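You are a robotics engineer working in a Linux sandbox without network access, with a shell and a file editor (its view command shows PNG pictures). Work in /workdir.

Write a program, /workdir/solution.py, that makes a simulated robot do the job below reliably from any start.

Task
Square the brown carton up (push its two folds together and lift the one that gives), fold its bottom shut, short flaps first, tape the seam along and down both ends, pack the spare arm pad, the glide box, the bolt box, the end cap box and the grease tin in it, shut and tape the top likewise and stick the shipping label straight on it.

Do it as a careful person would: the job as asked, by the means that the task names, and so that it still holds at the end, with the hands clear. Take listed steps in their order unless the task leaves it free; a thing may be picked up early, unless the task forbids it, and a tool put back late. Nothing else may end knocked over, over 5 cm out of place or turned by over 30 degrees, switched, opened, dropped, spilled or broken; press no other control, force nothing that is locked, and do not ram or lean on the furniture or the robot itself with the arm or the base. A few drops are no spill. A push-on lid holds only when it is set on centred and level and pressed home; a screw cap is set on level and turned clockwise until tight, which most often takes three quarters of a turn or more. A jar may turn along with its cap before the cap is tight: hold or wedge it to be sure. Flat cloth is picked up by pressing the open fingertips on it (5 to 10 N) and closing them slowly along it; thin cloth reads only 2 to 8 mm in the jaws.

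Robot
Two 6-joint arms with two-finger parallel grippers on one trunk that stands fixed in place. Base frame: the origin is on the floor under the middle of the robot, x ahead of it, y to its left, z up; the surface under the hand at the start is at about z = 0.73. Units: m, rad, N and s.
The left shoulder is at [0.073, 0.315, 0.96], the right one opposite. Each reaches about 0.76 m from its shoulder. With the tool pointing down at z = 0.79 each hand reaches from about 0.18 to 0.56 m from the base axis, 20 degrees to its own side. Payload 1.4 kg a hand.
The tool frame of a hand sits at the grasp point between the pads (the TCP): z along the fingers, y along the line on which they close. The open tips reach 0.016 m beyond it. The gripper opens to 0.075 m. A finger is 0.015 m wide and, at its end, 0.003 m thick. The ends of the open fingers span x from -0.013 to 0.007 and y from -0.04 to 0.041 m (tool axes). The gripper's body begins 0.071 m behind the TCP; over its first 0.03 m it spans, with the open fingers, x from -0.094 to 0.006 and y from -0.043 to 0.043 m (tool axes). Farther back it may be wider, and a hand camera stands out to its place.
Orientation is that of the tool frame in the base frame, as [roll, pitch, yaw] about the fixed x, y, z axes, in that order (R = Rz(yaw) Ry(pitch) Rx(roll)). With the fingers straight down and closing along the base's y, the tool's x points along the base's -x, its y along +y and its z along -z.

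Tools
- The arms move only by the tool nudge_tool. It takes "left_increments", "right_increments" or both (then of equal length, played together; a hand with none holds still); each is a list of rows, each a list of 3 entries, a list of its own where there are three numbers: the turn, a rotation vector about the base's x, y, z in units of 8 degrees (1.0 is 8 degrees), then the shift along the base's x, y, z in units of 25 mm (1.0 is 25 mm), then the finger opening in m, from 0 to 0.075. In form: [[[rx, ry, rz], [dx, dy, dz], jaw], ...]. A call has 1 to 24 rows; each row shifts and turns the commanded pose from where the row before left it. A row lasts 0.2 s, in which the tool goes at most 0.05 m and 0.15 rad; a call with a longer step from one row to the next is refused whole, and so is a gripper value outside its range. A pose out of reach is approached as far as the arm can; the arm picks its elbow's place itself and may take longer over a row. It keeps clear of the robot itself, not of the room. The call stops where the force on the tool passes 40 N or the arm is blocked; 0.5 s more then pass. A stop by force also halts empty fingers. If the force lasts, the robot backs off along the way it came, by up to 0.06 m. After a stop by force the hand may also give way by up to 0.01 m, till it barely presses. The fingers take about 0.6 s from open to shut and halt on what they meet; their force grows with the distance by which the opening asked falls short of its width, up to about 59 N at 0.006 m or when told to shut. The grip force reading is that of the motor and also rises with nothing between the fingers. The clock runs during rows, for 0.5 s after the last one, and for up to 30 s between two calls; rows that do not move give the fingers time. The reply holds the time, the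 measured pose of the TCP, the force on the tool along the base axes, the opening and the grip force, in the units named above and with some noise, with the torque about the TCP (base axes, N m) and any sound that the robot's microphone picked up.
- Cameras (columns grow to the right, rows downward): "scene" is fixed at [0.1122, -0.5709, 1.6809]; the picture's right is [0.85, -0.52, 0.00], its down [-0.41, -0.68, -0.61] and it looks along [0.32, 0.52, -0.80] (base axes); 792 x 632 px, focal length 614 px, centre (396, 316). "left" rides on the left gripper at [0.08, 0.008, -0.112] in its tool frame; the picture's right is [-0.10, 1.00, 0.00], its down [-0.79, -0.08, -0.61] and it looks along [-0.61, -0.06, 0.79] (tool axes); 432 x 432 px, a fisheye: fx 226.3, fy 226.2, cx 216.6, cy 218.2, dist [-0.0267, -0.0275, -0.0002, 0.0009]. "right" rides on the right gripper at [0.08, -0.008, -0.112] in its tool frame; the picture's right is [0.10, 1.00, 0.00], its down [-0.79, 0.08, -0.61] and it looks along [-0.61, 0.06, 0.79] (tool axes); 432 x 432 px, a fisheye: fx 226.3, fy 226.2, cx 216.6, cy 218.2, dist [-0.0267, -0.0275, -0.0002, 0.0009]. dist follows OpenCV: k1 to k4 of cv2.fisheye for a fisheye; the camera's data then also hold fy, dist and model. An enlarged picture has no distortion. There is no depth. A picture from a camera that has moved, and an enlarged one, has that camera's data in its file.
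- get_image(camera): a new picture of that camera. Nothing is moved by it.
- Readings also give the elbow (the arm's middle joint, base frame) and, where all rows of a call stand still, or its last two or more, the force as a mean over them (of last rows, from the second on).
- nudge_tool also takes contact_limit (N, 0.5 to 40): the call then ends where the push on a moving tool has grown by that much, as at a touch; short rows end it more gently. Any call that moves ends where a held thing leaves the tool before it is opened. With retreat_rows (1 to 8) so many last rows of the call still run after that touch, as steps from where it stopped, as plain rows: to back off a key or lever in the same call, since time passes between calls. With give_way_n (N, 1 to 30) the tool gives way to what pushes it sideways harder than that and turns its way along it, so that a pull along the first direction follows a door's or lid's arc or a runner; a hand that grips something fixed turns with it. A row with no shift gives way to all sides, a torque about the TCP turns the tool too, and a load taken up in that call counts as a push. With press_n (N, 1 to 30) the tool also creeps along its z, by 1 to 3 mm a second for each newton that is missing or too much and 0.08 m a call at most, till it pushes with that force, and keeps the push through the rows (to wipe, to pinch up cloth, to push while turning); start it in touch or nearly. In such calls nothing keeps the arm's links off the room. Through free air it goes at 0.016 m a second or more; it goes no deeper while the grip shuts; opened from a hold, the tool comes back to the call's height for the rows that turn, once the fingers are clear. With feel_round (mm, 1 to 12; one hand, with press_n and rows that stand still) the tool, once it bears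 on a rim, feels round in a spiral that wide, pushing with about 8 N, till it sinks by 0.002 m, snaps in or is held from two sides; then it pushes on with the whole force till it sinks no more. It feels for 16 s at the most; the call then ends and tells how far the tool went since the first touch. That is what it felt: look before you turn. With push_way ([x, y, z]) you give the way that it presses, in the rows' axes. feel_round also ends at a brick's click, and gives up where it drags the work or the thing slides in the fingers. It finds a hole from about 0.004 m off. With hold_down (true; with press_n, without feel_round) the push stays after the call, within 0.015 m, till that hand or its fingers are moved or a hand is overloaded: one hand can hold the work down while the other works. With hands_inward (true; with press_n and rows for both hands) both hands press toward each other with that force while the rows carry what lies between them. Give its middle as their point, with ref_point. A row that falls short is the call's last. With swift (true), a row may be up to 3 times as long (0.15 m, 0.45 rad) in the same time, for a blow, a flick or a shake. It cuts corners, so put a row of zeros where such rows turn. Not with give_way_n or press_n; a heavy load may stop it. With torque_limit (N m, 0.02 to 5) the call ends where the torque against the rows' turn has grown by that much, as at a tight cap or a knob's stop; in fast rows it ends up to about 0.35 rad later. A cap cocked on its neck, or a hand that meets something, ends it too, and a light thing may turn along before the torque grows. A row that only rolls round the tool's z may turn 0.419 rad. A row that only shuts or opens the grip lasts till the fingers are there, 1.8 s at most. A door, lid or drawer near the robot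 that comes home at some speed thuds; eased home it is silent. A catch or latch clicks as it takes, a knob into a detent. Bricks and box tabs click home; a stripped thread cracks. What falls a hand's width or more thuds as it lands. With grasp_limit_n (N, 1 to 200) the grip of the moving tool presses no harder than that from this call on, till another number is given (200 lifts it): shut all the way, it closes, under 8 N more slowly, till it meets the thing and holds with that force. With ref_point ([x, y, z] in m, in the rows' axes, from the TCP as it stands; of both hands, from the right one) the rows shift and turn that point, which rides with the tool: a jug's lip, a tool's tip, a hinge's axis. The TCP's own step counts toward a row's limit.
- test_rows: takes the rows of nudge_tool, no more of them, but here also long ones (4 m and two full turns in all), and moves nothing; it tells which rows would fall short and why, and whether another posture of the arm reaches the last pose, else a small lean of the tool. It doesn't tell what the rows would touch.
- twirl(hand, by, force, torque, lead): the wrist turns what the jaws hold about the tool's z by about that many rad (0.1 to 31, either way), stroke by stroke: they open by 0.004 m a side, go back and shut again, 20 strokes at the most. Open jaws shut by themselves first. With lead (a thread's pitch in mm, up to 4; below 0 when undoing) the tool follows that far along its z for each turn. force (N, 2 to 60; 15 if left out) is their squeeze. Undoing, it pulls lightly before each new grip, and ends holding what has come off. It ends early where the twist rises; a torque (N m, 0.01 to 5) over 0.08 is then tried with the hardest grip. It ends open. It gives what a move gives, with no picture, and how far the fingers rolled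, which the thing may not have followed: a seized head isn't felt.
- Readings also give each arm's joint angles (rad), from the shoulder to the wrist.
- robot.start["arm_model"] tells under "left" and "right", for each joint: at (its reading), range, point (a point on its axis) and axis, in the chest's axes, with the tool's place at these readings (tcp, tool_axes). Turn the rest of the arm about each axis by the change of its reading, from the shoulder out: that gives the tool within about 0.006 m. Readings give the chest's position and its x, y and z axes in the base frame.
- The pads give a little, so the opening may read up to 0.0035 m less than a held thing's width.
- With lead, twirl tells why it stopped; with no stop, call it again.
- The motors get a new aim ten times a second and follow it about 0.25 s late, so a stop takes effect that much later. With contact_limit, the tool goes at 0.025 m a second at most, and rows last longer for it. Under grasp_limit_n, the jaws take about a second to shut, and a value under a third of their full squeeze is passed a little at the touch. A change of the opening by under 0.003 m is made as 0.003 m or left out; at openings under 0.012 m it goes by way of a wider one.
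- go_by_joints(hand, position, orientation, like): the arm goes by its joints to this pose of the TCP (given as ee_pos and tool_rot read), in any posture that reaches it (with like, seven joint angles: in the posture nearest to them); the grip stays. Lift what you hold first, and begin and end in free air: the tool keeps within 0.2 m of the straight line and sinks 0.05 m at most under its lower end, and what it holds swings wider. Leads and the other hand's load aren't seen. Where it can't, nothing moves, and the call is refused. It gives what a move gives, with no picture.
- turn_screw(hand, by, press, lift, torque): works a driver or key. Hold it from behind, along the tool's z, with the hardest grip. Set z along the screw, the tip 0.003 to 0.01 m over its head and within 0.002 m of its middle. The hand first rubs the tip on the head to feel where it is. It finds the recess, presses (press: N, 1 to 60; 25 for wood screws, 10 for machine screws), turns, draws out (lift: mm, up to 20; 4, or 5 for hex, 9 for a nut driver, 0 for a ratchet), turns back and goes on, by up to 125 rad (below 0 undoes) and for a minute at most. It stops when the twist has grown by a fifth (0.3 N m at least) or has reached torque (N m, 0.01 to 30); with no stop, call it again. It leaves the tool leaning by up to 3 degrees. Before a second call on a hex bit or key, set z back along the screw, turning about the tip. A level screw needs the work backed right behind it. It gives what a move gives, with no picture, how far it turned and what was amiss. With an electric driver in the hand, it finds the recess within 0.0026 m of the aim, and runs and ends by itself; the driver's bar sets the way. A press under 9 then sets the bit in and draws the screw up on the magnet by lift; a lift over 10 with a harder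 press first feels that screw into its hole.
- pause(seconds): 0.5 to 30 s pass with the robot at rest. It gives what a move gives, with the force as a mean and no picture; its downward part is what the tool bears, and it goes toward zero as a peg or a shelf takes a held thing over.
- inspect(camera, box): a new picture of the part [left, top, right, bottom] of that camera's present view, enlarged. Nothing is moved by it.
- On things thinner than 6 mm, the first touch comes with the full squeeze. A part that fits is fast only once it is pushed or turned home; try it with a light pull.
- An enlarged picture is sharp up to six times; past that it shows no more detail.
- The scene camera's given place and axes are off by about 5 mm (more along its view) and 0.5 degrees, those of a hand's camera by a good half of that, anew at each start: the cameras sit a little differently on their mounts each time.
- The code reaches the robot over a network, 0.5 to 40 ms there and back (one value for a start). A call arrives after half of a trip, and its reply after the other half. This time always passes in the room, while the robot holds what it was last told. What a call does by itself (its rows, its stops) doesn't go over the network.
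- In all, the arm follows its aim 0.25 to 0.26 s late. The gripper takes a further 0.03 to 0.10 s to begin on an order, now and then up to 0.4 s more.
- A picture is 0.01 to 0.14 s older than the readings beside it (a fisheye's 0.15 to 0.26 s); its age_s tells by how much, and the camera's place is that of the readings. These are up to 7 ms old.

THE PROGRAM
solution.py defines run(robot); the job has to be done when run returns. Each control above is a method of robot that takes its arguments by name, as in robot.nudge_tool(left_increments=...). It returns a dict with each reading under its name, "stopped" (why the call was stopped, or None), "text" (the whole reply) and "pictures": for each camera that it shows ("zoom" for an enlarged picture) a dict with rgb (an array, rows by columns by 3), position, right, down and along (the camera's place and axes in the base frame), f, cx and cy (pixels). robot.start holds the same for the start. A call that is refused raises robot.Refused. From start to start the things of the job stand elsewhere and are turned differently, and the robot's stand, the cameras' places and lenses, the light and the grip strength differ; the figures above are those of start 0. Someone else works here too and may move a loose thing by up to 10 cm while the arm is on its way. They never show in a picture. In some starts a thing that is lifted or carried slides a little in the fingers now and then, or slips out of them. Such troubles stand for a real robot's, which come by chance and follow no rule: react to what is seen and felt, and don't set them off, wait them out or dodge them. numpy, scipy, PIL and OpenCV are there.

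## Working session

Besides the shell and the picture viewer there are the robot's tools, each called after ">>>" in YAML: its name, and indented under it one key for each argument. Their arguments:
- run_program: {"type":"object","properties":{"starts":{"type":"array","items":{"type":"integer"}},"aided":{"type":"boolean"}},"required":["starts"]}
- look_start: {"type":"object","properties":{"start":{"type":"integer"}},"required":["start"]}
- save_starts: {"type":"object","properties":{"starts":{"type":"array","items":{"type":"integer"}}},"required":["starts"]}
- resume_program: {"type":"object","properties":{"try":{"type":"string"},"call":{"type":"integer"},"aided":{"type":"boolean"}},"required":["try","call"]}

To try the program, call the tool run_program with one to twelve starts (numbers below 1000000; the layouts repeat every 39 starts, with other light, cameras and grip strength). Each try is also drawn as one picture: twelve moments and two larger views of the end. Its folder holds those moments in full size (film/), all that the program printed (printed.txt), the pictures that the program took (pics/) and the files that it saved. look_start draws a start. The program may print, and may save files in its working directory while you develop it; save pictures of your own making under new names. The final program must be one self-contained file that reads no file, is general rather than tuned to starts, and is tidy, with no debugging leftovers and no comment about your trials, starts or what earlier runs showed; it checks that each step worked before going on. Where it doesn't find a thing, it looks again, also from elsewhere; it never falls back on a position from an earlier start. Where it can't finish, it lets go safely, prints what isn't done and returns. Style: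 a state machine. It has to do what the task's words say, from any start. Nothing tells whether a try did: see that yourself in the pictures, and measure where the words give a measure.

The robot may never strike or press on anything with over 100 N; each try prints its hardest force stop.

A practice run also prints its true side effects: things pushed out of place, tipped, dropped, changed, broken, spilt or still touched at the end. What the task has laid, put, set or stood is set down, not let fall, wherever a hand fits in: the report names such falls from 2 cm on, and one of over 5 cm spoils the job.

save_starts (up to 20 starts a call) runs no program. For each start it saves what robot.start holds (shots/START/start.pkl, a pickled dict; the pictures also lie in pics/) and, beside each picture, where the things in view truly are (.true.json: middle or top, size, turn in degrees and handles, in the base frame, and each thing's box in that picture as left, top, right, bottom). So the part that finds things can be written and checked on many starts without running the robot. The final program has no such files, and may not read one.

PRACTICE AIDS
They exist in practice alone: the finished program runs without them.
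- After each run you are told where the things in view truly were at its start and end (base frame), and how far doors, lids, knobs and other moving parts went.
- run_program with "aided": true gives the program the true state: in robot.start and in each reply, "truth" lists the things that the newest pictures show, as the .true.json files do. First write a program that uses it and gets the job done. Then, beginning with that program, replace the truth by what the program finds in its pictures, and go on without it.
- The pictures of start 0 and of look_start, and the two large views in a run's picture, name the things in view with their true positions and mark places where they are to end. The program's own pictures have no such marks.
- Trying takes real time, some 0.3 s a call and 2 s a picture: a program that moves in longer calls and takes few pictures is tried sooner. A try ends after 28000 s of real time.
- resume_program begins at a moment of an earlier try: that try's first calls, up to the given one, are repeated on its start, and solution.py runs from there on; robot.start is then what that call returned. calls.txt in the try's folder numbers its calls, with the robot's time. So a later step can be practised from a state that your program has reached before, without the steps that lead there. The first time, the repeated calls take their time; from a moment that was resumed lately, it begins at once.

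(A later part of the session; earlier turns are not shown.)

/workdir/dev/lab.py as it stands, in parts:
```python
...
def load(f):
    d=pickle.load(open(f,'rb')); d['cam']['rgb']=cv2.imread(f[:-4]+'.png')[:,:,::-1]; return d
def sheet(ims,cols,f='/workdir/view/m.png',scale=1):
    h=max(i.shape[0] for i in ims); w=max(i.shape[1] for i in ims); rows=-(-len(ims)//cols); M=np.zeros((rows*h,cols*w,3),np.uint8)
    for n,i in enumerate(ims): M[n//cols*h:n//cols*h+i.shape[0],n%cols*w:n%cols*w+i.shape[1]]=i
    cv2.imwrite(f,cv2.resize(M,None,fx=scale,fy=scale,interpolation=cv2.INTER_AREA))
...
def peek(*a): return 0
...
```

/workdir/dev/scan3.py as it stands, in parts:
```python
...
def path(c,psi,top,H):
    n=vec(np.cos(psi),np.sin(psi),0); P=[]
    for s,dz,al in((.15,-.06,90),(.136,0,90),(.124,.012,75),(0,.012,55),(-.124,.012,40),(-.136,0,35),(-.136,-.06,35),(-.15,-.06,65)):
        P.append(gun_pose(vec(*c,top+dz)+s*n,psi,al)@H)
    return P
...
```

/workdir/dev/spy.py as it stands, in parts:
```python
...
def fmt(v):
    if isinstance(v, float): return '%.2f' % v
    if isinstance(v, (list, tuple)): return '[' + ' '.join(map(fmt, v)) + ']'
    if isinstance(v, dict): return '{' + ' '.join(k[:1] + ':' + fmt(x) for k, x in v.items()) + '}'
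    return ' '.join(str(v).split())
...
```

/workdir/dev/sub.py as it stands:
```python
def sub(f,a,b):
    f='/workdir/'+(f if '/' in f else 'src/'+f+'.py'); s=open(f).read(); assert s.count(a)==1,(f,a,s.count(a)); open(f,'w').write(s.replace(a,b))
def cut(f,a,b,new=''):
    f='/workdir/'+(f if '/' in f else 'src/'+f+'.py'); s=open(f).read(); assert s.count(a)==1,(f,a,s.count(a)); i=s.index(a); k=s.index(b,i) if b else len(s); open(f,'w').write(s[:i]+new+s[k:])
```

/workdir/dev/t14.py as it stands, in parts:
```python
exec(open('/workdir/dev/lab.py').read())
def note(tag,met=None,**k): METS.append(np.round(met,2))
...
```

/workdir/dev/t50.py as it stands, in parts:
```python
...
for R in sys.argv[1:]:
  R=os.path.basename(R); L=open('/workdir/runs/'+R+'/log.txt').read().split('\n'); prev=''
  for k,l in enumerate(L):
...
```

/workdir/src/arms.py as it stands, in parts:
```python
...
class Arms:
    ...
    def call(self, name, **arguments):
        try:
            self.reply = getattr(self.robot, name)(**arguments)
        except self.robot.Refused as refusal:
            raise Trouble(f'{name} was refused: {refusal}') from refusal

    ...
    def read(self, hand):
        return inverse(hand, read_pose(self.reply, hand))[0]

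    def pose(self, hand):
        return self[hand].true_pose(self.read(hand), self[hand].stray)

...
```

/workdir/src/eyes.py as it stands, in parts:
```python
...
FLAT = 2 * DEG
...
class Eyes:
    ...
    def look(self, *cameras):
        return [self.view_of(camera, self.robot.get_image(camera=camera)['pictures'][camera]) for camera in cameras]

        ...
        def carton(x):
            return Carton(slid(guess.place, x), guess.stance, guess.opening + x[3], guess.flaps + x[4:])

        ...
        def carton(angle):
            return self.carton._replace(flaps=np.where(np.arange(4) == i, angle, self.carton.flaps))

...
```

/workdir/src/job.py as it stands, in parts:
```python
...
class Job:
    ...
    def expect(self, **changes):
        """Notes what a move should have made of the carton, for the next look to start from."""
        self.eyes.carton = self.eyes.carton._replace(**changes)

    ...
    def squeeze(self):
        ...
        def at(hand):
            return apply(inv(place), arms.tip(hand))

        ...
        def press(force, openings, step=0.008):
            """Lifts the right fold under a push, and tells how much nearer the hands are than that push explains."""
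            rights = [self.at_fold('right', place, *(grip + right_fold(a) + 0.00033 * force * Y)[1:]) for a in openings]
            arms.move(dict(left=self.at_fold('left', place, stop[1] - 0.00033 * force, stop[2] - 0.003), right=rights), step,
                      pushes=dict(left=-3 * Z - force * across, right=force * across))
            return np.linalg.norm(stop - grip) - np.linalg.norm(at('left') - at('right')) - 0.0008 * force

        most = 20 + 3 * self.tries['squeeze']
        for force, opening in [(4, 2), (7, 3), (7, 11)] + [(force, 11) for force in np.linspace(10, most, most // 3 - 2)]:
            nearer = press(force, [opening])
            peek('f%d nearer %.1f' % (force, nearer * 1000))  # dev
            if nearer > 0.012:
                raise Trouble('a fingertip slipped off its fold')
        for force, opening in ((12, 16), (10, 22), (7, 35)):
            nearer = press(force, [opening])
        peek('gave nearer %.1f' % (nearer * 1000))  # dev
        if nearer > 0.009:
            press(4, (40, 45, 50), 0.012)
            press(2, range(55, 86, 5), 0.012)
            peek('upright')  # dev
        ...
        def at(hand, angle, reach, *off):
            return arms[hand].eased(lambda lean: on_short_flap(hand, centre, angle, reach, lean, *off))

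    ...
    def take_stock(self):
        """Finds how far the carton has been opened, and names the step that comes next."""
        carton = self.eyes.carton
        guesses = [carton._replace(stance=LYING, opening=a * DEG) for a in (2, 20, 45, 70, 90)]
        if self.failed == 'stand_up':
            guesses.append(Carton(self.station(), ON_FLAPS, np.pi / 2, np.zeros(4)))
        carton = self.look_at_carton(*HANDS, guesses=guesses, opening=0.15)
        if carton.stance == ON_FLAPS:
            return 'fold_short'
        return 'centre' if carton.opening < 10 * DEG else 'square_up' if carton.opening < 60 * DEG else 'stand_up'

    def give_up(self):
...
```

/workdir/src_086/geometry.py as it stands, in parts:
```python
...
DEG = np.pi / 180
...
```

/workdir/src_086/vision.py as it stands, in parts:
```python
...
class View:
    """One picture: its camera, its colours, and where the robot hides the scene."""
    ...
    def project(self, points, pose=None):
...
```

```bash
cd /workdir; dev/g 092_start82 . 230 | sed -E 's/ bot [^ ]+//; s/ top [^ ]+//; s/ flaps [^ ]+//' | grep -v "== \(recover\|centre\)" | head -75
```

```text
25    TROUBLE survey can't see the glide box T[0.427 -0.055 0.737] a[0.96 -0.28 -0.00] b-16 tilt 0 open 2.0 F [0 0 0] [0 0 0]
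29 == survey t=44
54    TROUBLE survey can't see the glide box T[0.427 -0.055 0.737] a[0.96 -0.28 -0.00] b-16 tilt 0 open 2.0 F [0 0 1] [0 0 1]
58 == survey t=86
82 survey met 0.67 gauge   1.7  -4.1  -0.2 mm -0.3 deg | spare -0 2 1 | glide 1 -1 2 | bolt  -0 -1 -2 | end c 0 -0 -1 | greas -1 0 0 | label -1 1 0 | gun -1 -0 1 | order -0 2 -0 | packi -1 1 0 | feede -2 1 0
82 leaflet met 0.59 at [0.73 -0.06] turn -2.68
82 == turn_gun t=117 rss 304
84 find met [0.65] gun at 0.508 -0.366 0.770 5 err -0.2 -1.3 -1.3 mm 0.6 deg
87 find met [0.51] gun at 0.508 -0.366 0.771 5 err 0.4 -1.0 -0.4 mm 0.4 deg
92 find met [0.50] gun at 0.508 -0.364 0.771 5 err 0.1 0.5 0.4 mm 0.6 deg
93    down r dp [1 0 0] F [ 0.2 -0.1 -0.8] jaw 74.9
100 held met [0.67] moved [0.3 1.4 4. ] turned [ 0.6 -0.3 0.1] gun at 0.404 -0.494 0.835 42 err 0.1 -1.9 -3.4 mm 0.2 deg
104    set r dp [-2 0 5] F [ 0.7 -0.4 -3.2] jaw 21.7
108 find met [0.53] gun at 0.384 -0.483 0.770 39 err -0.1 1.0 -0.6 mm 1.0 deg
111 carton met [0.90] at 0.453 0.023 -17 open 2 err [-0.8 1.1 -0. ] -0.1 tilt -0 open 2.0
115 carton met [0.68] at 0.454 0.022 -17 open 2 err [-0.5 0.5 -0. ] -0.1 tilt 0 open 2.0
126 carton met [0.45 0.45] at 0.539 0.028 -1 open 2 err [-0.6 2.3 -0. ] -0.1 tilt 0 open 2.0
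126 == squeeze t=176
130 carton met [0.58] at 0.542 0.027 -2 open 2 err [ 1.2 0.8 -0.1] -0.5 tilt 0 open 2.0
136 clamp left [-29.7 127.9 -0.8] right [ -29.4 -290.5 3.4] floor -0.75 over 4.13 span 418.43
138 clamp left [-29.7 128. -0.8] right [ -29.1 -290.6 9.2] floor -0.75 over 9.97 span 418.57
140    f4 nearer 0.5 T[0.538 -0.059 0.737] a[1.00 -0.02 -0.00] b-1 tilt -0 open 2.0 F [ 0 -4 -4] [1 4 1]
142    f7 nearer 30.2 T[0.538 -0.048 0.737] a[1.00 -0.03 -0.00] b-2 tilt -0 open 2.0 F [ 0 -3 -3] [1 5 0]
143    TROUBLE squeeze a fingertip slipped off its fold T[0.538 -0.048 0.737] a[1.00 -0.03 -0.00] b-2 tilt -0 open 2.0 F [ 0 -3 -3] [1 5 0]
152 carton met [0.73 0.73 0.34 0.27 0.31] at 0.541 0.050 -3 open -1 err [-0.2 0.9 -4.5] 0.5 tilt -0 open 2.0
155 carton met [0.73] at 0.541 0.050 -3 open -1 err [-0. 1.1 -4.5] 0.5 tilt -0 open 2.0
159 carton met [0.27 0.27] at 0.548 0.051 -4 open -1 err [ 5.4 1.9 -4.5] -0.5 tilt 0 open 2.0
167 carton met [0.25 0.25] at 0.555 0.029 1 open -1 err [ 7.5 2.6 -4.5] -0.5 tilt 0 open 2.0
167 == squeeze t=226
171 carton met [0.30 0.31] at 0.553 0.029 0 open -1 err [ 3.7 2.6 -4.5] -1.4 tilt 0 open 2.0
178 clamp left [-29.2 130.5 -1.8] right [ -26.5 -292.6 10.9] floor -0.57 over 11.49 span 423.09
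180    f4 nearer 1.6 T[0.549 -0.058 0.737] a[1.00 0.03 -0.00] b2 tilt -0 open 2.0 F [ 0 -3 -2] [0 4 2]
182    f7 nearer 1.8 T[0.549 -0.058 0.737] a[1.00 0.03 -0.00] b2 tilt -0 open 2.0 F [ 0 -6 -3] [0 7 2]
184    f7 nearer 1.7 T[0.549 -0.058 0.748] a[1.00 0.03 -0.00] b2 tilt -3 open 2.0 F [ 0 -7 -3] [0 7 1]
186    f10 nearer 1.8 T[0.549 -0.058 0.748] a[1.00 0.03 -0.00] b2 tilt -3 open 2.0 F [ 0 -9 -3] [ 0 10 1]
188    f13 nearer 2.1 T[0.549 -0.057 0.749] a[1.00 0.03 -0.00] b2 tilt -3 open 2.0 F [ 0 -13 -3] [ 0 13 1]
190    f16 nearer 2.6 T[0.549 -0.057 0.749] a[1.00 0.03 -0.00] b2 tilt -3 open 2.0 F [ 0 -16 -3] [ 0 17 1]
192    f19 nearer 206.3 T[0.550 -0.041 0.737] a[1.00 0.02 0.00] b1 tilt 0 open 2.0 F [0 2 5] [ 0 -1 3]
193    TROUBLE squeeze a fingertip slipped off its fold T[0.550 -0.041 0.737] a[1.00 0.02 0.00] b1 tilt 0 open 2.0 F [0 2 5] [ 0 -1 3]
202 carton met [0.67 0.67 0.28 0.20 0.22] at 0.547 0.043 2 open -1 err [-0.8 -0.7 -4.3] 0.6 tilt 0 open 2.0
205 carton met [0.70] at 0.547 0.044 2 open -1 err [-0.7 0.4 -4.3] 0.6 tilt 0 open 2.0
209 carton met [0.34 0.34] at 0.555 0.047 1 open -1 err [ 7. 3.2 -4.1] -0.0 tilt 0 open 2.0
217 carton met [0.26 0.26] at 0.555 0.026 -0 open -1 err [ 6.3 2.4 -4.1] -0.3 tilt 0 open 2.0
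217 == squeeze t=282
221 carton met [0.33 0.33] at 0.554 0.026 -2 open -1 err [ 4.2 2.3 -4.3] -1.4 tilt 0 open 2.0
228 clamp left [-33.2 129.2 -1.9] right [ -25.1 -281.1 15. ] floor -0.39 over 15.35 span 410.34
230 clamp left [-33.2 128.9 -1.9] right [ -25.1 -291.1 12.3] floor -0.39 over 12.70 span 420.03
232 clamp left [-33.5 128.6 -2. ] right [ -24.8 -291.4 12.6] floor -0.39 over 13.03 span 420.00
234 clamp left [-33.4 128.4 -1.9] right [ -24.8 -291.2 12.3] floor -0.39 over 12.70 span 419.56
236 clamp left [-33.4 128.3 -1.9] right [ -25.2 -291.2 12.4] floor -0.39 over 12.82 span 419.42
238    f4 nearer 29.7 T[0.548 -0.069 0.737] a[1.00 -0.00 0.00] b-0 tilt -0 open 2.0 F [ 0 -3 -5] [0 0 0]
239    TROUBLE squeeze a fingertip slipped off its fold T[0.548 -0.069 0.737] a[1.00 -0.00 0.00] b-0 tilt -0 open 2.0 F [ 0 -3 -5] [0 0 0]
248 carton met [0.69 0.70 0.27 0.25 0.23] at 0.546 0.016 1 open -1 err [ 0.1 0.9 -4.7] 0.4 tilt -0 open 2.0
251 carton met [0.71] at 0.546 0.016 1 open -1 err [ 0.2 0.9 -4.7] 0.4 tilt -0 open 2.0
251 == squeeze t=328
255 carton met [0.45 0.45] at 0.552 0.018 -1 open -1 err [ 3.6 2.8 -4.7] -1.1 tilt 0 open 2.0
262 clamp left [-33.7 126.1 -1.1] right [ -23.6 -292.4 8.5] floor -0.39 over 8.92 span 418.50
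264 clamp left [-33.6 126.1 -1.1] right [ -26.7 -292.5 9.6] floor -0.39 over 9.98 span 418.60
266    f4 nearer 2.2 T[0.548 -0.070 0.737] a[1.00 0.00 0.00] b0 tilt -0 open 2.0 F [ 1 -4 -5] [0 4 0]
268    f7 nearer 25.6 T[0.548 -0.062 0.738] a[1.00 0.00 0.00] b0 tilt -0 open 2.0 F [ 0 -4 -3] [ 0 6 -1]
269    TROUBLE squeeze a fingertip slipped off its fold T[0.548 -0.062 0.738] a[1.00 0.00 0.00] b0 tilt -0 open 2.0 F [ 0 -4 -3] [ 0 6 -1]
278 carton met [0.71 0.72 0.30 0.22 0.23] at 0.548 0.033 0 open -1 err [-0.7 0.6 -4.7] 0.6 tilt -0 open 2.0
281 carton met [0.73] at 0.549 0.033 0 open -1 err [-0.4 0.7 -4.7] 0.6 tilt -0 open 2.0
281 == squeeze t=367
285 carton met [0.40 0.40] at 0.555 0.035 -1 open -1 err [ 3.6 2.7 -4.6] -1.1 tilt 0 open 2.0
292 clamp left [-28.2 127.5 -0.7] right [ -27.3 -292.5 4.7] floor -0.52 over 5.19 span 419.99
294 clamp left [-28.2 127.5 -0.7] right [ -26. -292.7 9.8] floor -0.52 over 10.33 span 420.18
296    f4 nearer 2.5 T[0.549 -0.053 0.737] a[1.00 -0.01 -0.00] b-0 tilt -0 open 2.0 F [ 0 -4 -5] [0 4 1]
298    f7 nearer 39.2 T[0.547 -0.038 0.737] a[1.00 -0.03 0.00] b-2 tilt 0 open 2.0 F [ 0 -2 -2] [0 5 0]
299    TROUBLE squeeze a fingertip slipped off its fold T[0.547 -0.038 0.737] a[1.00 -0.03 0.00] b-2 tilt 0 open 2.0 F [ 0 -2 -2] [0 5 0]
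299 == give_up t=392
305 == None t=406 rss 304
```

```bash
cd /workdir; cat > dev/crop <<'EOF'
#!/usr/bin/env python3
# crop RUN x y z radius size cols call...: scene pictures of these calls round a point
exec(open('/workdir/dev/lab.py').read())
run='/workdir/runs/'+sys.argv[1]; P=np.array(list(map(float,sys.argv[2:5]))); r=float(sys.argv[5]); s=int(sys.argv[6]); ims=[]
calls=[int(l.split()[0]) for l in open(run+'/calls.txt') if l.split()[0].isdigit() and l.split()[3] in('get_image','inspect')]
files=sorted(glob.glob(run+'/pics/*.png'),key=lambda f:int(os.path.basename(f).split('_')[0]))
files=files[len(files)-len(calls):] if len(files)>=len(calls) else files
calls=calls[len(calls)-len(files):]
for n in sys.argv[8:]:
    f=files[int(np.argmin(np.abs(np.array(calls)-int(n))))]; i=cv2.imread(f); v=View(dict(json.load(open(f[:-4]+'.json')),rgb=i)); c=v.project(P)[0]; h=r*v.focal[0]/np.linalg.norm(P-v.pose[:3,3])
    i=cv2.warpAffine(i,np.array([[s/2/h,0,s/2-c[0]*s/2/h],[0,s/2/h,s/2-c[1]*s/2/h]]),(s,s),flags=cv2.INTER_CUBIC); cv2.putText(i,n,(3,14),0,.5,(0,255,255)); ims.append(i)
sheet(ims,int(sys.argv[7]))
EOF
chmod +x dev/crop; dev/crop 092_start82 0.52 0.16 0.74 0.09 420 3 140 142 180 266 268 298
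```

```text
(no output)
```

View /workdir/view/m.png

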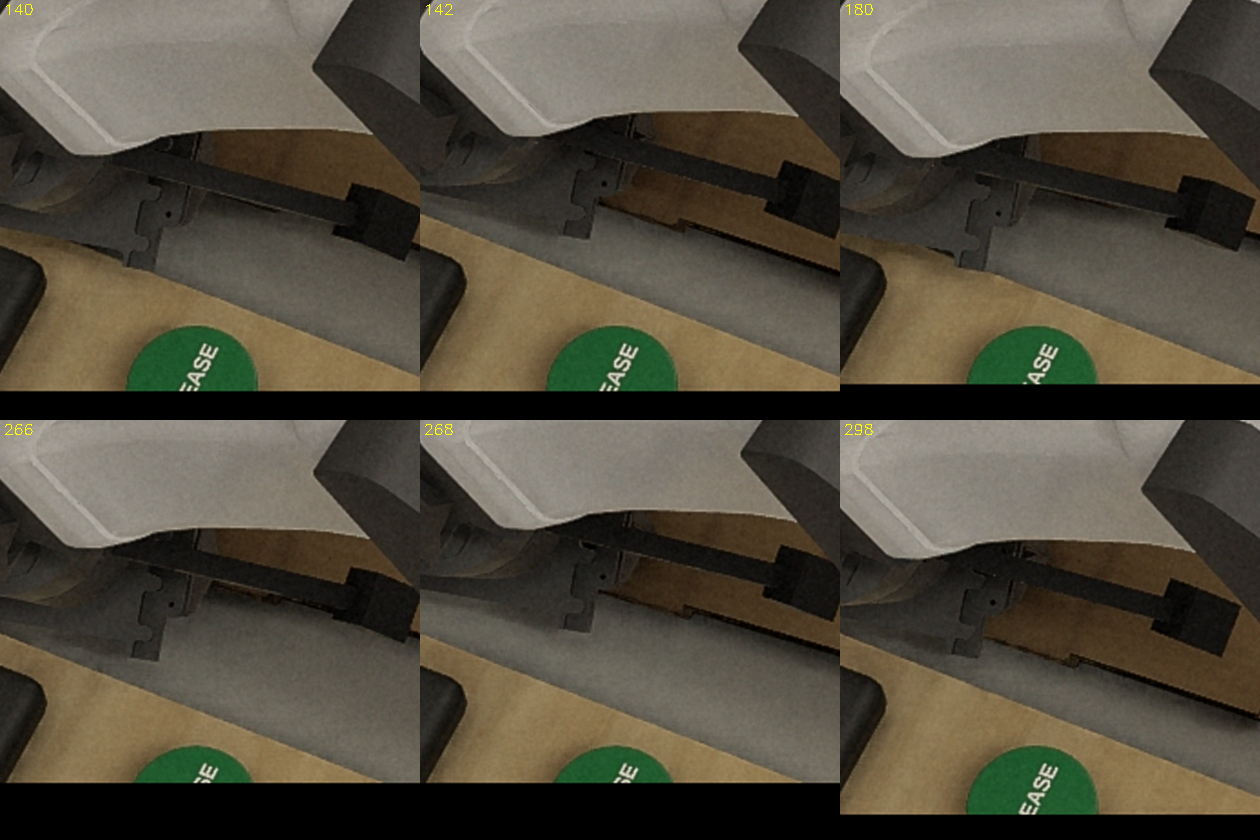

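```bash
cd /workdir; cat > /tmp/e.py <<'EOF'
exec(open('/workdir/dev/sub.py').read())
sub('job', """            peek('f%d nearer %.1f' % (force, nearer * 1000))  # dev
""", """            peek('f%d nearer %.1f left %s right %s' % (force, nearer * 1000, fmt(at('left') * 1000), fmt(at('right') * 1000)))  # dev
""")
sub('job', """        return 'centre' if carton.opening < 10 * DEG else 'square_up' if carton.opening < 60 * DEG else 'stand_up'
""", """        if carton.opening < 10 * DEG:
            self.expect(opening=FLAT)
            return 'centre'
        return 'square_up' if carton.opening < 60 * DEG else 'stand_up'
""")
EOF
python3 /tmp/e.py; cat dev/build.py | cut -c1-200; python3 - <<'EOF'
import pickle
m=pickle.load(open('/workdir/runs/092_start82/marks.pkl','rb')); print(type(m), [(k if not isinstance(m,list) else k.get('state')) for k in m])
EOF
grep -h "clamp" runs/09[12]_*/log.txt | awk '{print $0}' | sed -E 's/^[0-9]+ clamp //' | awk '{print $NF}' | sort -n | tr '\n' ' '
```

```text
"""build.py final | build.py [stop=STATE] [resume=RUN:STATE] [NAME=python] [extra=file]"""
import sys,glob,pickle,base64,os
R='/workdir/'; args=dict(a.split('=',1) for a in sys.argv[1:] if '=' in a)
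src=''.join(open(R+'src/%s.py'%f).read() for f in('head','geometry','shapes','body','vision','arms','eyes','poses','job') if os.path.exists(R+'src/%s.py'%f))
if 'final' in sys.argv: src=''.join(l for l in src.splitlines(True) if not l.rstrip().endswith('# dev'))
else:
    src+=open(R+'dev/common.py').read()+open(R+'dev/spy.py').read()+'STOP=%r\nSTATE=None\n'%args.pop('stop',None)
    if 'resume' in args:
        run,name=args.pop('resume').split(':'); run=glob.glob(R+'runs/%s*'%run)[0]; st=pickle.load(open(run+'/marks.pkl','rb'))[name]
        src+='STATE=pickle.loads(base64.b64decode(%r))\n'%base64.b64encode(pickle.dumps(st)); src+='array=np.array;METAS=%r\n'%{c:{k:v for k,v in p.items() if k!='rgb'}|{'shape':p['rgb'].shape} for c,
    if 'extra' in args: src+=open(args.pop('extra')).read()
    src+=''.join('%s=%s\n'%kv for kv in args.items())
compile(src,'solution.py','exec'); open(R+'solution.py','w').write(src)
<class 'dict'> ['recover', 'survey', 'turn_gun', 'centre', 'squeeze', 'give_up', None]
406.95 410.34 410.40 411.33 411.41 411.51 411.61 411.90 411.96 412.05 412.27 412.27 412.47 412.52 412.99 413.15 413.19 413.27 413.69 414.03 414.07 414.15 414.16 414.20 414.27 414.28 414.33 414.39 414.44 414.47 414.49 414.70 414.71 414.71 414.79 415.31 415.37 415.49 415.49 415.50 415.56 415.64 415.73 415.76 415.79 418.43 418.50 418.57 418.60 419.42 419.56 419.99 420.00 420.03 420.18 423.09 
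```

>>> save_starts:
  starts: [82]

```text
shots/82: start.pkl, pics/000_scene.true.json, pics/000_right.true.json, pics/000_left.true.json
```

```bash
cd /workdir; sed -n '/^def mark/,/^def /p' dev/spy.py | cut -c1-220; python3 dev/build.py resume=092_start82:turn_gun stop=square_up RETRIES=0
```

```text
def mark(state):
    SPY.marks[state] = pickle.loads(pickle.dumps(dict(state_of(), state=state))); pickle.dump(SPY.marks, open('marks.pkl', 'wb')); log('== %s t=%.0f' % (state, SPY.clock), *(['rss', __import__('resource').getrusage(0).ru
    return None if state == STOP else state
_view_of = Eyes.view_of
def view_of(self, camera, picture):
resume 092_start82 call 82
```

>>> resume_program:
  try: "092_start82"
  call: 82
  aided: true

```text
start 82: the program ran to its end; ended at 199 s after 74 calls; force stops 0; side effects: none; picture: runs/094_start82/film.png
truly, at the start (base frame, m): brown carton middle [0.451, 0.027, 0.732], turned -106.0 degrees; spare arm pad middle [0.591, 0.296, 0.754], turned -94.0 degrees; brown carton inside top [0.408, 0.04, 0.818], turned -106.0 degrees; glide box middle [0.384, 0.35, 0.761], turned -94.0 degrees; bolt box middle [0.479, 0.349, 0.757], turned -94.0 degrees; end cap box middle [0.377, 0.256, 0.759], turned -4.0 degrees; grease tin middle [0.483, 0.253, 0.757], turned -94.0 degrees; shipping label middle [0.543, -0.512, 0.817], turned -85.0 degrees; brown carton back bottom flap middle [0.314, -0.11, 0.742], turned to 0.0 degrees (shut 90.0, open 0.0); brown carton right bottom flap middle [0.308, -0.145, 0.735], turned to -0.0 degrees (shut 90.0, open 0.0); brown carton front bottom flap middle [0.361, 0.053, 0.732], turned to 0.0 degrees (shut 90.0, open 0.0); brown carton left bottom flap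 middle [0.375, 0.086, 0.739], turned to 0.0 degrees (shut 90.0, open 0.0); brown carton back wall middle [0.404, -0.136, 0.742], turned to 178.0 degrees (shut 90.0, open 0.0); teal work t-shirt middle [0.477, 0.622, 0.774], its own corners (two of the hem, then the upper outer ends) [[0.383, 0.614, 0.734], [0.488, 0.642, 0.732], [0.397, 0.494, 0.742], [0.408, 0.682, 0.731]], the middle of its top edge [0.588, 0.59, 0.734], 12% lying open; brown carton left wall middle [0.461, 0.061, 0.739], turned to 2.0 degrees (shut 90.0, open 0.0); brown carton back top flap middle [0.494, -0.162, 0.742], turned to 0.0 degrees (shut 90.0, open 0.0)
truly, at the end (base frame, m): brown carton middle [0.54, 0.087, 0.732], turned -93.0 degrees; spare arm pad middle [0.591, 0.303, 0.754], turned -93.0 degrees; brown carton inside top [0.496, 0.089, 0.818], turned -93.0 degrees; glide box middle [0.384, 0.355, 0.761], turned -93.0 degrees; bolt box middle [0.479, 0.355, 0.757], turned -93.0 degrees; end cap box middle [0.379, 0.26, 0.759], turned -3.0 degrees; grease tin middle [0.484, 0.259, 0.757], turned -93.0 degrees; shipping label middle [0.543, -0.512, 0.817], turned -85.0 degrees; red tape gun middle [0.38, -0.482, 0.771], turned 40.0 degrees; packing board middle [0.522, -0.444, 0.736], turned -85.0 degrees; order board middle [0.497, 0.309, 0.736], turned -93.0 degrees; label feeder middle [0.569, -0.51, 0.779], turned -85.0 degrees; teal work t-shirt middle [0.477, 0.622, 0.774], its own corners (two of the hem, then the upper outer ends) [[0.383, 0.614, 0.734], [0.488, 0.642, 0.732], [0.397, 0.494, 0.742], [0.408, 0.682, 0.731]], the middle of its top edge [0.588, 0.59, 0.734], 12% lying open; brown carton left bottom flap middle [0.453, 0.127, 0.738], turned to 0.2 degrees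 (shut 90.0, open 0.0); brown carton right bottom flap middle [0.439, -0.113, 0.735], turned to 0.1 degrees (shut 90.0, open 0.0); brown carton front bottom flap middle [0.447, 0.092, 0.732], turned to 0.1 degrees (shut 90.0, open 0.0)
truly, parts that move: brown carton back bottom flap turns from 90 (shut) to 0 (open) degrees: 0 at the start, 0 to 0.3 on the way, 0.3 at the end; brown carton right bottom flap turns from 90 (shut) to 0 (open) degrees: -0 at the start, -0 to 0.1 on the way, 0.1 at the end; brown carton front bottom flap turns from 90 (shut) to 0 (open) degrees: 0 at the start, -0.1 to 0.1 on the way, 0.1 at the end; brown carton left bottom flap turns from 90 (shut) to 0 (open) degrees: 0 at the start, 0 to 0.2 on the way, 0.2 at the end; brown carton back wall turns from 90 (shut) to 0 (open) degrees: 178 at the start, 178 to 178 on the way, 178 at the end; brown carton left wall turns from 90 (shut) to 0 (open) degrees: 2 at the start, 2 to 2 on the way, 2 at the end; brown carton back top flap turns from 90 (shut) to 0 (open) degrees: 0 at the start, 0 to 0 on the way, 0 at the end; brown carton left top flap turns from 90 (shut) to 0 (open) degrees: 0 at the start, 0 to 0.2 on the way, 0.2 at the end
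squeeze: a fingertip slipped off its fold
Not done: square the carton up, fold the bottom shut, tape the bottom, pack the spare arm pad, pack the glide box, pack the bolt box, pack the end cap box, pack the grease tin, put the order board back, fold the top shut, tape the top, put the tape gun back, stick the label on.
```

```bash
cd /workdir; cat > dev/sq <<'EOF'
#!/bin/bash
for r in "$@"; do echo "== $r"; dev/g $r '== squeeze|resume|^.' 260 | grep -E "clamp|nearer|TROUBLE|upright|!|lean" | sed -E 's/ bot [^ ]+//; s/ top [^ ]+//; s/ a\[[^]]*\]//' ; done
EOF
chmod +x dev/sq; dev/sq 094_start82; grep -n "^FINGER\|^TIP\|^OPEN_TIPS" -A2 src/body.py | cut -c1-200; grep -n -A8 "^def poke" src/*.py
```

```text
== 094_start82
137 clamp left [-29.5 130.7 -1.2] right [ -25. -290.4 9.6] floor -0.48 over 10.05 span 421.09
139    f4 nearer 1.5 left [-30.2 127. -1.1] right [ -25.3 -289.4 8.6] T[0.536 -0.060 0.737] b-2 tilt -0 open 2.0 F [ 0 -4 -3] [0 4 1]
141    f7 nearer 1.8 left [-30.2 125.4 -0.6] right [ -25.3 -288.4 9.1] T[0.536 -0.060 0.737] b-2 tilt -0 open 2.0 F [ 0 -6 -3] [1 7 1]
143    f7 nearer 1.7 left [-30.1 125.6 -0.6] right [ -26.2 -287.2 29.4] T[0.536 -0.060 0.747] b-2 tilt -3 open 2.0 F [ 0 -7 -3] [0 7 1]
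145    f10 nearer 2.1 left [-30.3 123.9 -0.3] right [ -26.2 -286.1 30.2] T[0.536 -0.060 0.747] b-2 tilt -3 open 2.0 F [ 0 -10 -3] [ 1 10 1]
147    f13 nearer 1.8 left [-30.4 122.5 -0.1] right [ -25.2 -285. 32.9] T[0.536 -0.060 0.748] b-2 tilt -3 open 2.0 F [ 0 -13 -3] [ 1 14 0]
149    f16 nearer 77.2 left [-34.8 81. 9.8] right [ -30.3 -248.2 40.3] T[0.537 -0.021 0.752] b-3 tilt -4 open 2.0 F [-1 -8 -1] [ 1 10 2]
150    TROUBLE squeeze a fingertip slipped off its fold T[0.537 -0.016 0.753] b-3 tilt -5 open 2.0 F [-1 -8 -1] [ 1 10 2]
6:FINGER = np.array([[0.016, -0.008, 0.003], [0.0, -0.014, 0.008], [-0.02, -0.034, 0.014], [-0.04, -0.056, 0.022],
7-                   [-0.055, -0.09, 0.028], [-0.07, -0.094, 0.028]])
8:FINGER_EDGE, OPEN_TIPS = 0.006, np.array([[0.005, -0.0403, TIP], [0.005, 0.0403, TIP]])
9-UPPER_BALLS, WRIST_BALLS, ARM_BALLS = 6, 13, 18
10-
--
30:FINGER_BALLS = np.vstack([chain((-0.002, 0, 0.008), (-0.01, 0, -0.05), 0.01, 5),
31-                          chain((-0.014, 0, -0.014), (-0.06, 0, -0.055), 0.012, 4)])
32-
src/geometry.py:115:def poke(p, z, x=-X):
src/geometry.py-116-    """Tool frame with the fingertips at p."""
src/geometry.py-117-    return tool(np.asarray(p) - TIP * unit(z), z, x)
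src/geometry.py-118-
src/geometry.py-119-
src/geometry.py-120-def raised(pose, height):
src/geometry.py-121-    return shift(0, 0, height) @ pose
```

```bash
cd /workdir; cat > /tmp/e.py <<'EOF'
exec(open('/workdir/dev/sub.py').read())
sub('job', "pushes=dict(left=-3 * Z - force * across, right=force * across))", "pushes=dict(left=-(3 + DOWN * force) * Z - force * across, right=force * across))")
EOF
python3 /tmp/e.py; python3 dev/build.py resume=094_start82:squeeze stop=square_up DOWN=0.5
```

```text
resume 094_start82 call 126
```

>>> resume_program:
  try: "094_start82"
  call: 126
  aided: true

```text
start 82: the program ran to its end; ended at 440 s after 250 calls; force stops 0; side effects: none; picture: runs/095_start82/film.png
truly, at the start (base frame, m): brown carton middle [0.451, 0.027, 0.732], turned -106.0 degrees; spare arm pad middle [0.591, 0.296, 0.754], turned -94.0 degrees; brown carton inside top [0.408, 0.04, 0.818], turned -106.0 degrees; glide box middle [0.384, 0.35, 0.761], turned -94.0 degrees; bolt box middle [0.479, 0.349, 0.757], turned -94.0 degrees; end cap box middle [0.377, 0.256, 0.759], turned -4.0 degrees; grease tin middle [0.483, 0.253, 0.757], turned -94.0 degrees; shipping label middle [0.543, -0.512, 0.817], turned -85.0 degrees; brown carton back bottom flap middle [0.314, -0.11, 0.742], turned to 0.0 degrees (shut 90.0, open 0.0); brown carton right bottom flap middle [0.308, -0.145, 0.735], turned to -0.0 degrees (shut 90.0, open 0.0); brown carton front bottom flap middle [0.361, 0.053, 0.732], turned to 0.0 degrees (shut 90.0, open 0.0); brown carton left bottom flap middle [0.375, 0.086, 0.739], turned to 0.0 degrees (shut 90.0, open 0.0); brown carton back wall middle [0.404, -0.136, 0.742], turned to 178.0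 degrees (shut 90.0, open 0.0); teal work t-shirt middle [0.477, 0.622, 0.774], its own corners (two of the hem, then the upper outer ends) [[0.383, 0.614, 0.734], [0.488, 0.642, 0.732], [0.397, 0.494, 0.742], [0.408, 0.682, 0.731]], the middle of its top edge [0.588, 0.59, 0.734], 12% lying open; brown carton left wall middle [0.461, 0.061, 0.739], turned to 2.0 degrees (shut 90.0, open 0.0); brown carton back top flap middle [0.494, -0.162, 0.742], turned to 0.0 degrees (shut 90.0, open 0.0)
truly, at the end (base frame, m): brown carton middle [0.556, 0.028, 0.732], turned -91.0 degrees; spare arm pad middle [0.591, 0.296, 0.754], turned -94.0 degrees; brown carton inside top [0.512, 0.029, 0.818], turned -91.0 degrees; glide box middle [0.384, 0.35, 0.761], turned -94.0 degrees; bolt box middle [0.479, 0.349, 0.757], turned -94.0 degrees; end cap box middle [0.377, 0.256, 0.759], turned -4.0 degrees; grease tin middle [0.483, 0.253, 0.757], turned -94.0 degrees; shipping label middle [0.543, -0.512, 0.817], turned -85.0 degrees; red tape gun middle [0.38, -0.482, 0.771], turned 40.0 degrees; packing board middle [0.522, -0.444, 0.736], turned -85.0 degrees; order board middle [0.496, 0.302, 0.736], turned -94.0 degrees; teal work t-shirt middle [0.477, 0.622, 0.774], its own corners (two of the hem, then the upper outer ends) [[0.383, 0.614, 0.734], [0.488, 0.642, 0.732], [0.397, 0.494, 0.742], [0.408, 0.682, 0.731]], the middle of its top edge [0.588, 0.59, 0.734], 12% lying open; label feeder middle [0.569, -0.51, 0.779], turned -85.0 degrees; brown carton back bottom flap middle [0.459, -0.14, 0.741], turned to 0.4 degrees (shut 90.0, open 0.0); brown carton back wall middle [0.553, -0.141, 0.742], turned to 178.0 degrees (shut 90.0, open 0.0)
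truly, parts that move: brown carton back bottom flap turns from 90 (shut) to 0 (open) degrees: 0 at the start, 0 to 0.4 on the way, 0.4 at the end; brown carton right bottom flap turns from 90 (shut) to 0 (open) degrees: -0 at the start, -0.1 to -0 on the way, -0.1 at the end; brown carton front bottom flap turns from 90 (shut) to 0 (open) degrees: 0 at the start, 0 to 0.1 on the way, 0 at the end; brown carton left bottom flap turns from 90 (shut) to 0 (open) degrees: 0 at the start, 0 to 0.2 on the way, 0.1 at the end; brown carton back wall turns from 90 (shut) to 0 (open) degrees: 178 at the start, 178 to 178 on the way, 178 at the end; brown carton left wall turns from 90 (shut) to 0 (open) degrees: 2 at the start, 2 to 2.1 on the way, 2 at the end; brown carton back top flap turns from 90 (shut) to 0 (open) degrees: 0 at the start, 0 to 0.4 on the way, 0.4 at the end; brown carton right wall turns from 90 (shut) to 0 (open) degrees: 2 at the start, 2 to 2 on the way, 2 at the end
squeeze: the carton didn't give
squeeze: a fingertip slipped off its fold
squeeze: the carton didn't give
squeeze: a fingertip slipped off its fold
squeeze: stopped in row 3 (right hand): the arm was blocked (hand on something outside); the commanded pose is now the measured one
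Not done: square the carton up, fold the bottom shut, tape the bottom, pack the spare arm pad, pack the glide box, pack the bolt box, pack the end cap box, pack the grease tin, put the order board back, fold the top shut, tape the top, put the tape gun back, stick the label on.
```

```bash
cd /workdir; dev/sq $(ls runs | tail -1)
```

```text
== 095_start82
137 clamp left [-30. 130.5 -1.6] right [ -27.5 -290.3 5.2] floor -0.58 over 5.78 span 420.78
139 clamp left [-30. 130.3 -1.7] right [ -28.6 -290.1 8.9] floor -0.58 over 9.44 span 420.45
141    f4 nearer 0.4 left [-30.5 127. -1.8] right [ -28.8 -289.9 5.8] T[0.536 -0.060 0.737] b-2 tilt -0 open 2.0 F [ 0 -4 -5] [1 4 0]
143    f7 nearer 0.7 left [-30.6 125.7 -1.6] right [ -28.8 -288.5 6.2] T[0.536 -0.060 0.737] b-2 tilt -0 open 2.0 F [ 0 -7 -7] [0 7 0]
145    f7 nearer 0.7 left [-30.6 125.9 -1.6] right [ -28.7 -287.5 25. ] T[0.536 -0.060 0.746] b-2 tilt -3 open 2.0 F [ 0 -7 -7] [0 7 1]
147    f10 nearer 1.4 left [-30.7 124. -1.8] right [ -28.3 -286.3 25.6] T[0.536 -0.060 0.746] b-2 tilt -3 open 2.0 F [ 0 -10 -8] [ 1 10 1]
149    f13 nearer 1.4 left [-31. 122.6 -1.9] right [ -28.2 -284.9 27.1] T[0.536 -0.060 0.747] b-2 tilt -3 open 2.0 F [ 0 -13 -10] [ 1 14 0]
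151    f16 nearer 1.3 left [-31. 120.9 -1.8] right [ -28.2 -283.9 27.6] T[0.536 -0.060 0.747] b-2 tilt -3 open 2.0 F [ 0 -16 -11] [ 1 17 0]
153    f20 nearer 1.3 left [-31.2 119.4 -2.2] right [ -27.7 -282.8 28.3] T[0.537 -0.060 0.747] b-2 tilt -3 open 2.0 F [ -1 -20 -13] [ 1 21 -1]
157    gave nearer 0.5 T[0.538 -0.054 0.779] b-1 tilt -12 open 2.0 F [ 0 -7 -8] [ 1 10 -1]
164    TROUBLE squeeze the carton didn't give T[0.537 -0.060 0.737] b-1 tilt 0 open 2.0 F [0 0 0] [0 0 2]
187 clamp left [-30.3 126.3 -0.6] right [ -26.3 -290.9 6.4] floor -0.45 over 6.89 span 417.26
189 clamp left [-30.3 126.3 -0.7] right [ -24.8 -290.8 9.8] floor -0.45 over 10.27 span 417.09
191    f4 nearer 2.1 left [-31.4 121.5 -0.9] right [ -25.2 -290.3 8.4] T[0.538 -0.060 0.737] b-1 tilt -0 open 2.0 F [ 0 -4 -6] [0 4 0]
193    f7 nearer 3.1 left [-31.6 119.4 -1.1] right [ -25.4 -289. 9.1] T[0.538 -0.060 0.737] b-1 tilt -0 open 2.0 F [ 0 -7 -8] [0 7 1]
195    f7 nearer 3.4 left [-31.6 119.2 -1. ] right [ -26.8 -288.2 26.4] T[0.537 -0.060 0.745] b-2 tilt -2 open 2.0 F [ 0 -7 -8] [0 7 1]
197    f10 nearer 9.9 left [-31.7 111.6 -0.2] right [ -26.6 -286.8 26.9] T[0.537 -0.060 0.745] b-1 tilt -2 open 2.0 F [ 0 -9 -9] [ 0 10 1]
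199    f13 nearer 37.6 left [-32.7 92.8 2.6] right [ -27.4 -275.2 29.2] T[0.537 -0.049 0.746] b-2 tilt -3 open 2.0 F [-1 -8 -9] [ 0 12 1]
200    TROUBLE squeeze a fingertip slipped off its fold T[0.537 -0.049 0.746] b-2 tilt -3 open 2.0 F [-1 -8 -9] [ 0 12 1]
237 clamp left [-30.7 130.3 -1.8] right [ -26.7 -290.6 7.2] floor -0.50 over 7.69 span 420.84
239 clamp left [-30.8 130.1 -1.8] right [ -27.6 -290.7 10.7] floor -0.50 over 11.16 span 420.83
241    f4 nearer 1.1 left [-31.2 127.1 -1.9] right [ -27.9 -289.5 8.7] T[0.558 -0.058 0.737] b-0 tilt -0 open 2.0 F [ 1 -4 -5] [1 4 2]
243    f7 nearer 1.7 left [-31.4 125.3 -2. ] right [ -28. -288.3 9.5] T[0.558 -0.058 0.737] b-0 tilt -0 open 2.0 F [ 0 -7 -7] [1 7 2]
245    f7 nearer 1.3 left [-31.5 125.5 -2. ] right [ -27.9 -287.3 30.1] T[0.558 -0.057 0.747] b-0 tilt -3 open 2.0 F [ 0 -7 -7] [0 7 2]
247    f10 nearer 1.8 left [-31.6 124. -2. ] right [ -27.6 -285.9 31. ] T[0.558 -0.057 0.747] b-0 tilt -3 open 2.0 F [ 0 -10 -8] [ 0 10 2]
249    f13 nearer 2.1 left [-32. 122.2 -2.1] right [ -27.6 -284.7 31.6] T[0.558 -0.057 0.747] b-0 tilt -3 open 2.0 F [ 0 -13 -10] [ 0 13 1]
251    f16 nearer 2.1 left [-32. 120.8 -2.2] right [ -27.3 -283.5 32.5] T[0.558 -0.057 0.748] b-0 tilt -3 open 2.0 F [ 0 -16 -12] [ 1 16 1]
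253    f19 nearer 2.4 left [-32.3 119. -2.6] right [ -27. -282.2 34.1] T[0.558 -0.057 0.749] b-0 tilt -3 open 2.0 F [ 0 -19 -13] [ 1 20 0]
255    f22 nearer 2.6 left [-32. 117.6 -2.5] right [ -26.6 -280.6 36.5] T[0.558 -0.057 0.750] b-0 tilt -4 open 2.0 F [ 0 -22 -15] [ 1 23 -1]
257    f26 nearer 2.3 left [-32. 116.2 -2.5] right [ -26.4 -279.7 36.9] T[0.558 -0.057 0.750] b-0 tilt -4 open 2.0 F [ 0 -26 -16] [ 1 26 -1]
261    gave nearer -0.3 T[0.560 -0.051 0.781] b0 tilt -12 open 2.0 F [ 1 -7 -8] [ 0 10 -1]
268    TROUBLE squeeze the carton didn't give T[0.559 -0.057 0.737] b0 tilt -0 open 2.0 F [ 0 -1 -1] [1 0 0]
291 clamp left [-29.9 126.7 -1.1] right [ -27.8 -290.7 4.3] floor -0.49 over 4.80 span 417.39
293 clamp left [-30. 126.6 -1.1] right [ -29. -291.1 7.7] floor -0.49 over 8.17 span 417.78
295 clamp left [-30. 126.5 -1.1] right [ -27.4 -291.1 11. ] floor -0.49 over 11.46 span 417.56
297    f4 nearer 2.1 left [-31.1 121.8 -1.2] right [ -27.7 -290.5 9. ] T[0.559 -0.058 0.737] b0 tilt -0 open 2.0 F [ 0 -4 -6] [0 4 2]
299    f7 nearer 3.0 left [-31.2 119.9 -1.4] right [ -27.7 -289.1 9.8] T[0.559 -0.058 0.737] b0 tilt -0 open 2.0 F [ 0 -7 -8] [0 7 2]
301    f7 nearer 2.8 left [-31.1 119.8 -1.3] right [ -28.6 -288.6 25.7] T[0.559 -0.057 0.745] b0 tilt -2 open 2.0 F [ 0 -7 -8] [0 7 3]
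303    f10 nearer 8.9 left [-30.8 112.4 0. ] right [ -28.5 -287.3 29.5] T[0.559 -0.057 0.746] b0 tilt -3 open 2.0 F [ 0 -9 -10] [ 0 10 2]
305    f13 nearer 37.8 left [-31.6 92. 2.8] right [ -28.9 -276.3 31.6] T[0.559 -0.047 0.747] b0 tilt -3 open 2.0 F [ 0 -8 -9] [ 0 12 2]
306    TROUBLE squeeze a fingertip slipped off its fold T[0.559 -0.047 0.747] b0 tilt -3 open 2.0 F [ 0 -8 -9] [ 0 12 2]
342 clamp left [-31.6 130.9 -3. ] right [ -29.9 -290.3 4.8] floor -0.10 over 4.90 span 421.22
344 clamp left [-31.6 130.9 -3. ] right [ -29.4 -290.3 9. ] floor -0.10 over 9.13 span 421.16
346 clamp left [-31.6 130.7 -3. ] right [ -28. -290.4 11.6] floor -0.10 over 11.74 span 421.09
348    f4 nearer -0.6 left [-31.6 128.8 -3.2] right [ -26.7 -289.6 10.6] T[0.556 -0.063 0.737] b-2 tilt -0 open 2.0 F [ 0 -4 -5] [1 4 1]
350    f7 nearer -0.0 left [-32. 127.1 -3.4] right [ -26.6 -288.4 11.1] T[0.556 -0.063 0.737] b-1 tilt -0 open 2.0 F [ 0 -7 -7] [1 7 1]
352    f7 nearer -0.1 left [-32. 127.2 -3.4] right [ -28.5 -287.6 26.1] T[0.555 -0.062 0.744] b-2 tilt -2 open 2.0 F [ 0 -7 -7] [1 7 2]
354    f10 nearer 0.1 left [-32.2 125.6 -3.5] right [ -28.4 -286.5 28.1] T[0.555 -0.062 0.745] b-2 tilt -2 open 2.0 F [ 0 -10 -8] [ 1 10 1]
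356    f13 nearer 0.3 left [-32.3 124.1 -3.6] right [ -27.9 -285. 30.7] T[0.555 -0.062 0.746] b-2 tilt -3 open 2.0 F [ 0 -13 -10] [ 1 13 1]
358    f16 nearer 0.5 left [-32.5 122.4 -3.6] right [ -27.9 -283.9 30.9] T[0.555 -0.062 0.746] b-2 tilt -3 open 2.0 F [ 0 -16 -11] [ 1 17 0]
360    f19 nearer 0.3 left [-32.2 121.1 -3.7] right [ -27.6 -282.9 31.2] T[0.555 -0.062 0.746] b-2 tilt -3 open 2.0 F [ -1 -19 -13] [ 1 20 0]
362    f22 nearer 0.7 left [-32.4 119.4 -3.8] right [ -27.2 -281.6 31.8] T[0.555 -0.062 0.747] b-2 tilt -3 open 2.0 F [ -1 -22 -15] [ 1 23 0]
364    f25 nearer 0.8 left [-32.4 118. -4.2] right [ -27.2 -280.3 32.4] T[0.555 -0.062 0.747] b-2 tilt -3 open 2.0 F [ -1 -25 -16] [ 2 26 0]
365    ! nudge_tool {'stopped': 'stopped in row 3 (right hand): the arm was blocked (hand on something outside); the commanded pose is now the measured one', 'stopped in row 3 (right hand)':
366    TROUBLE squeeze stopped in row 3 (right hand): the arm was blocked (hand on something outside); the commanded pose is now the measured one T[0.556 -0.062 0.747] b-2 tilt -3 open 2.0 F [0 0 0] [0 0 0]
```

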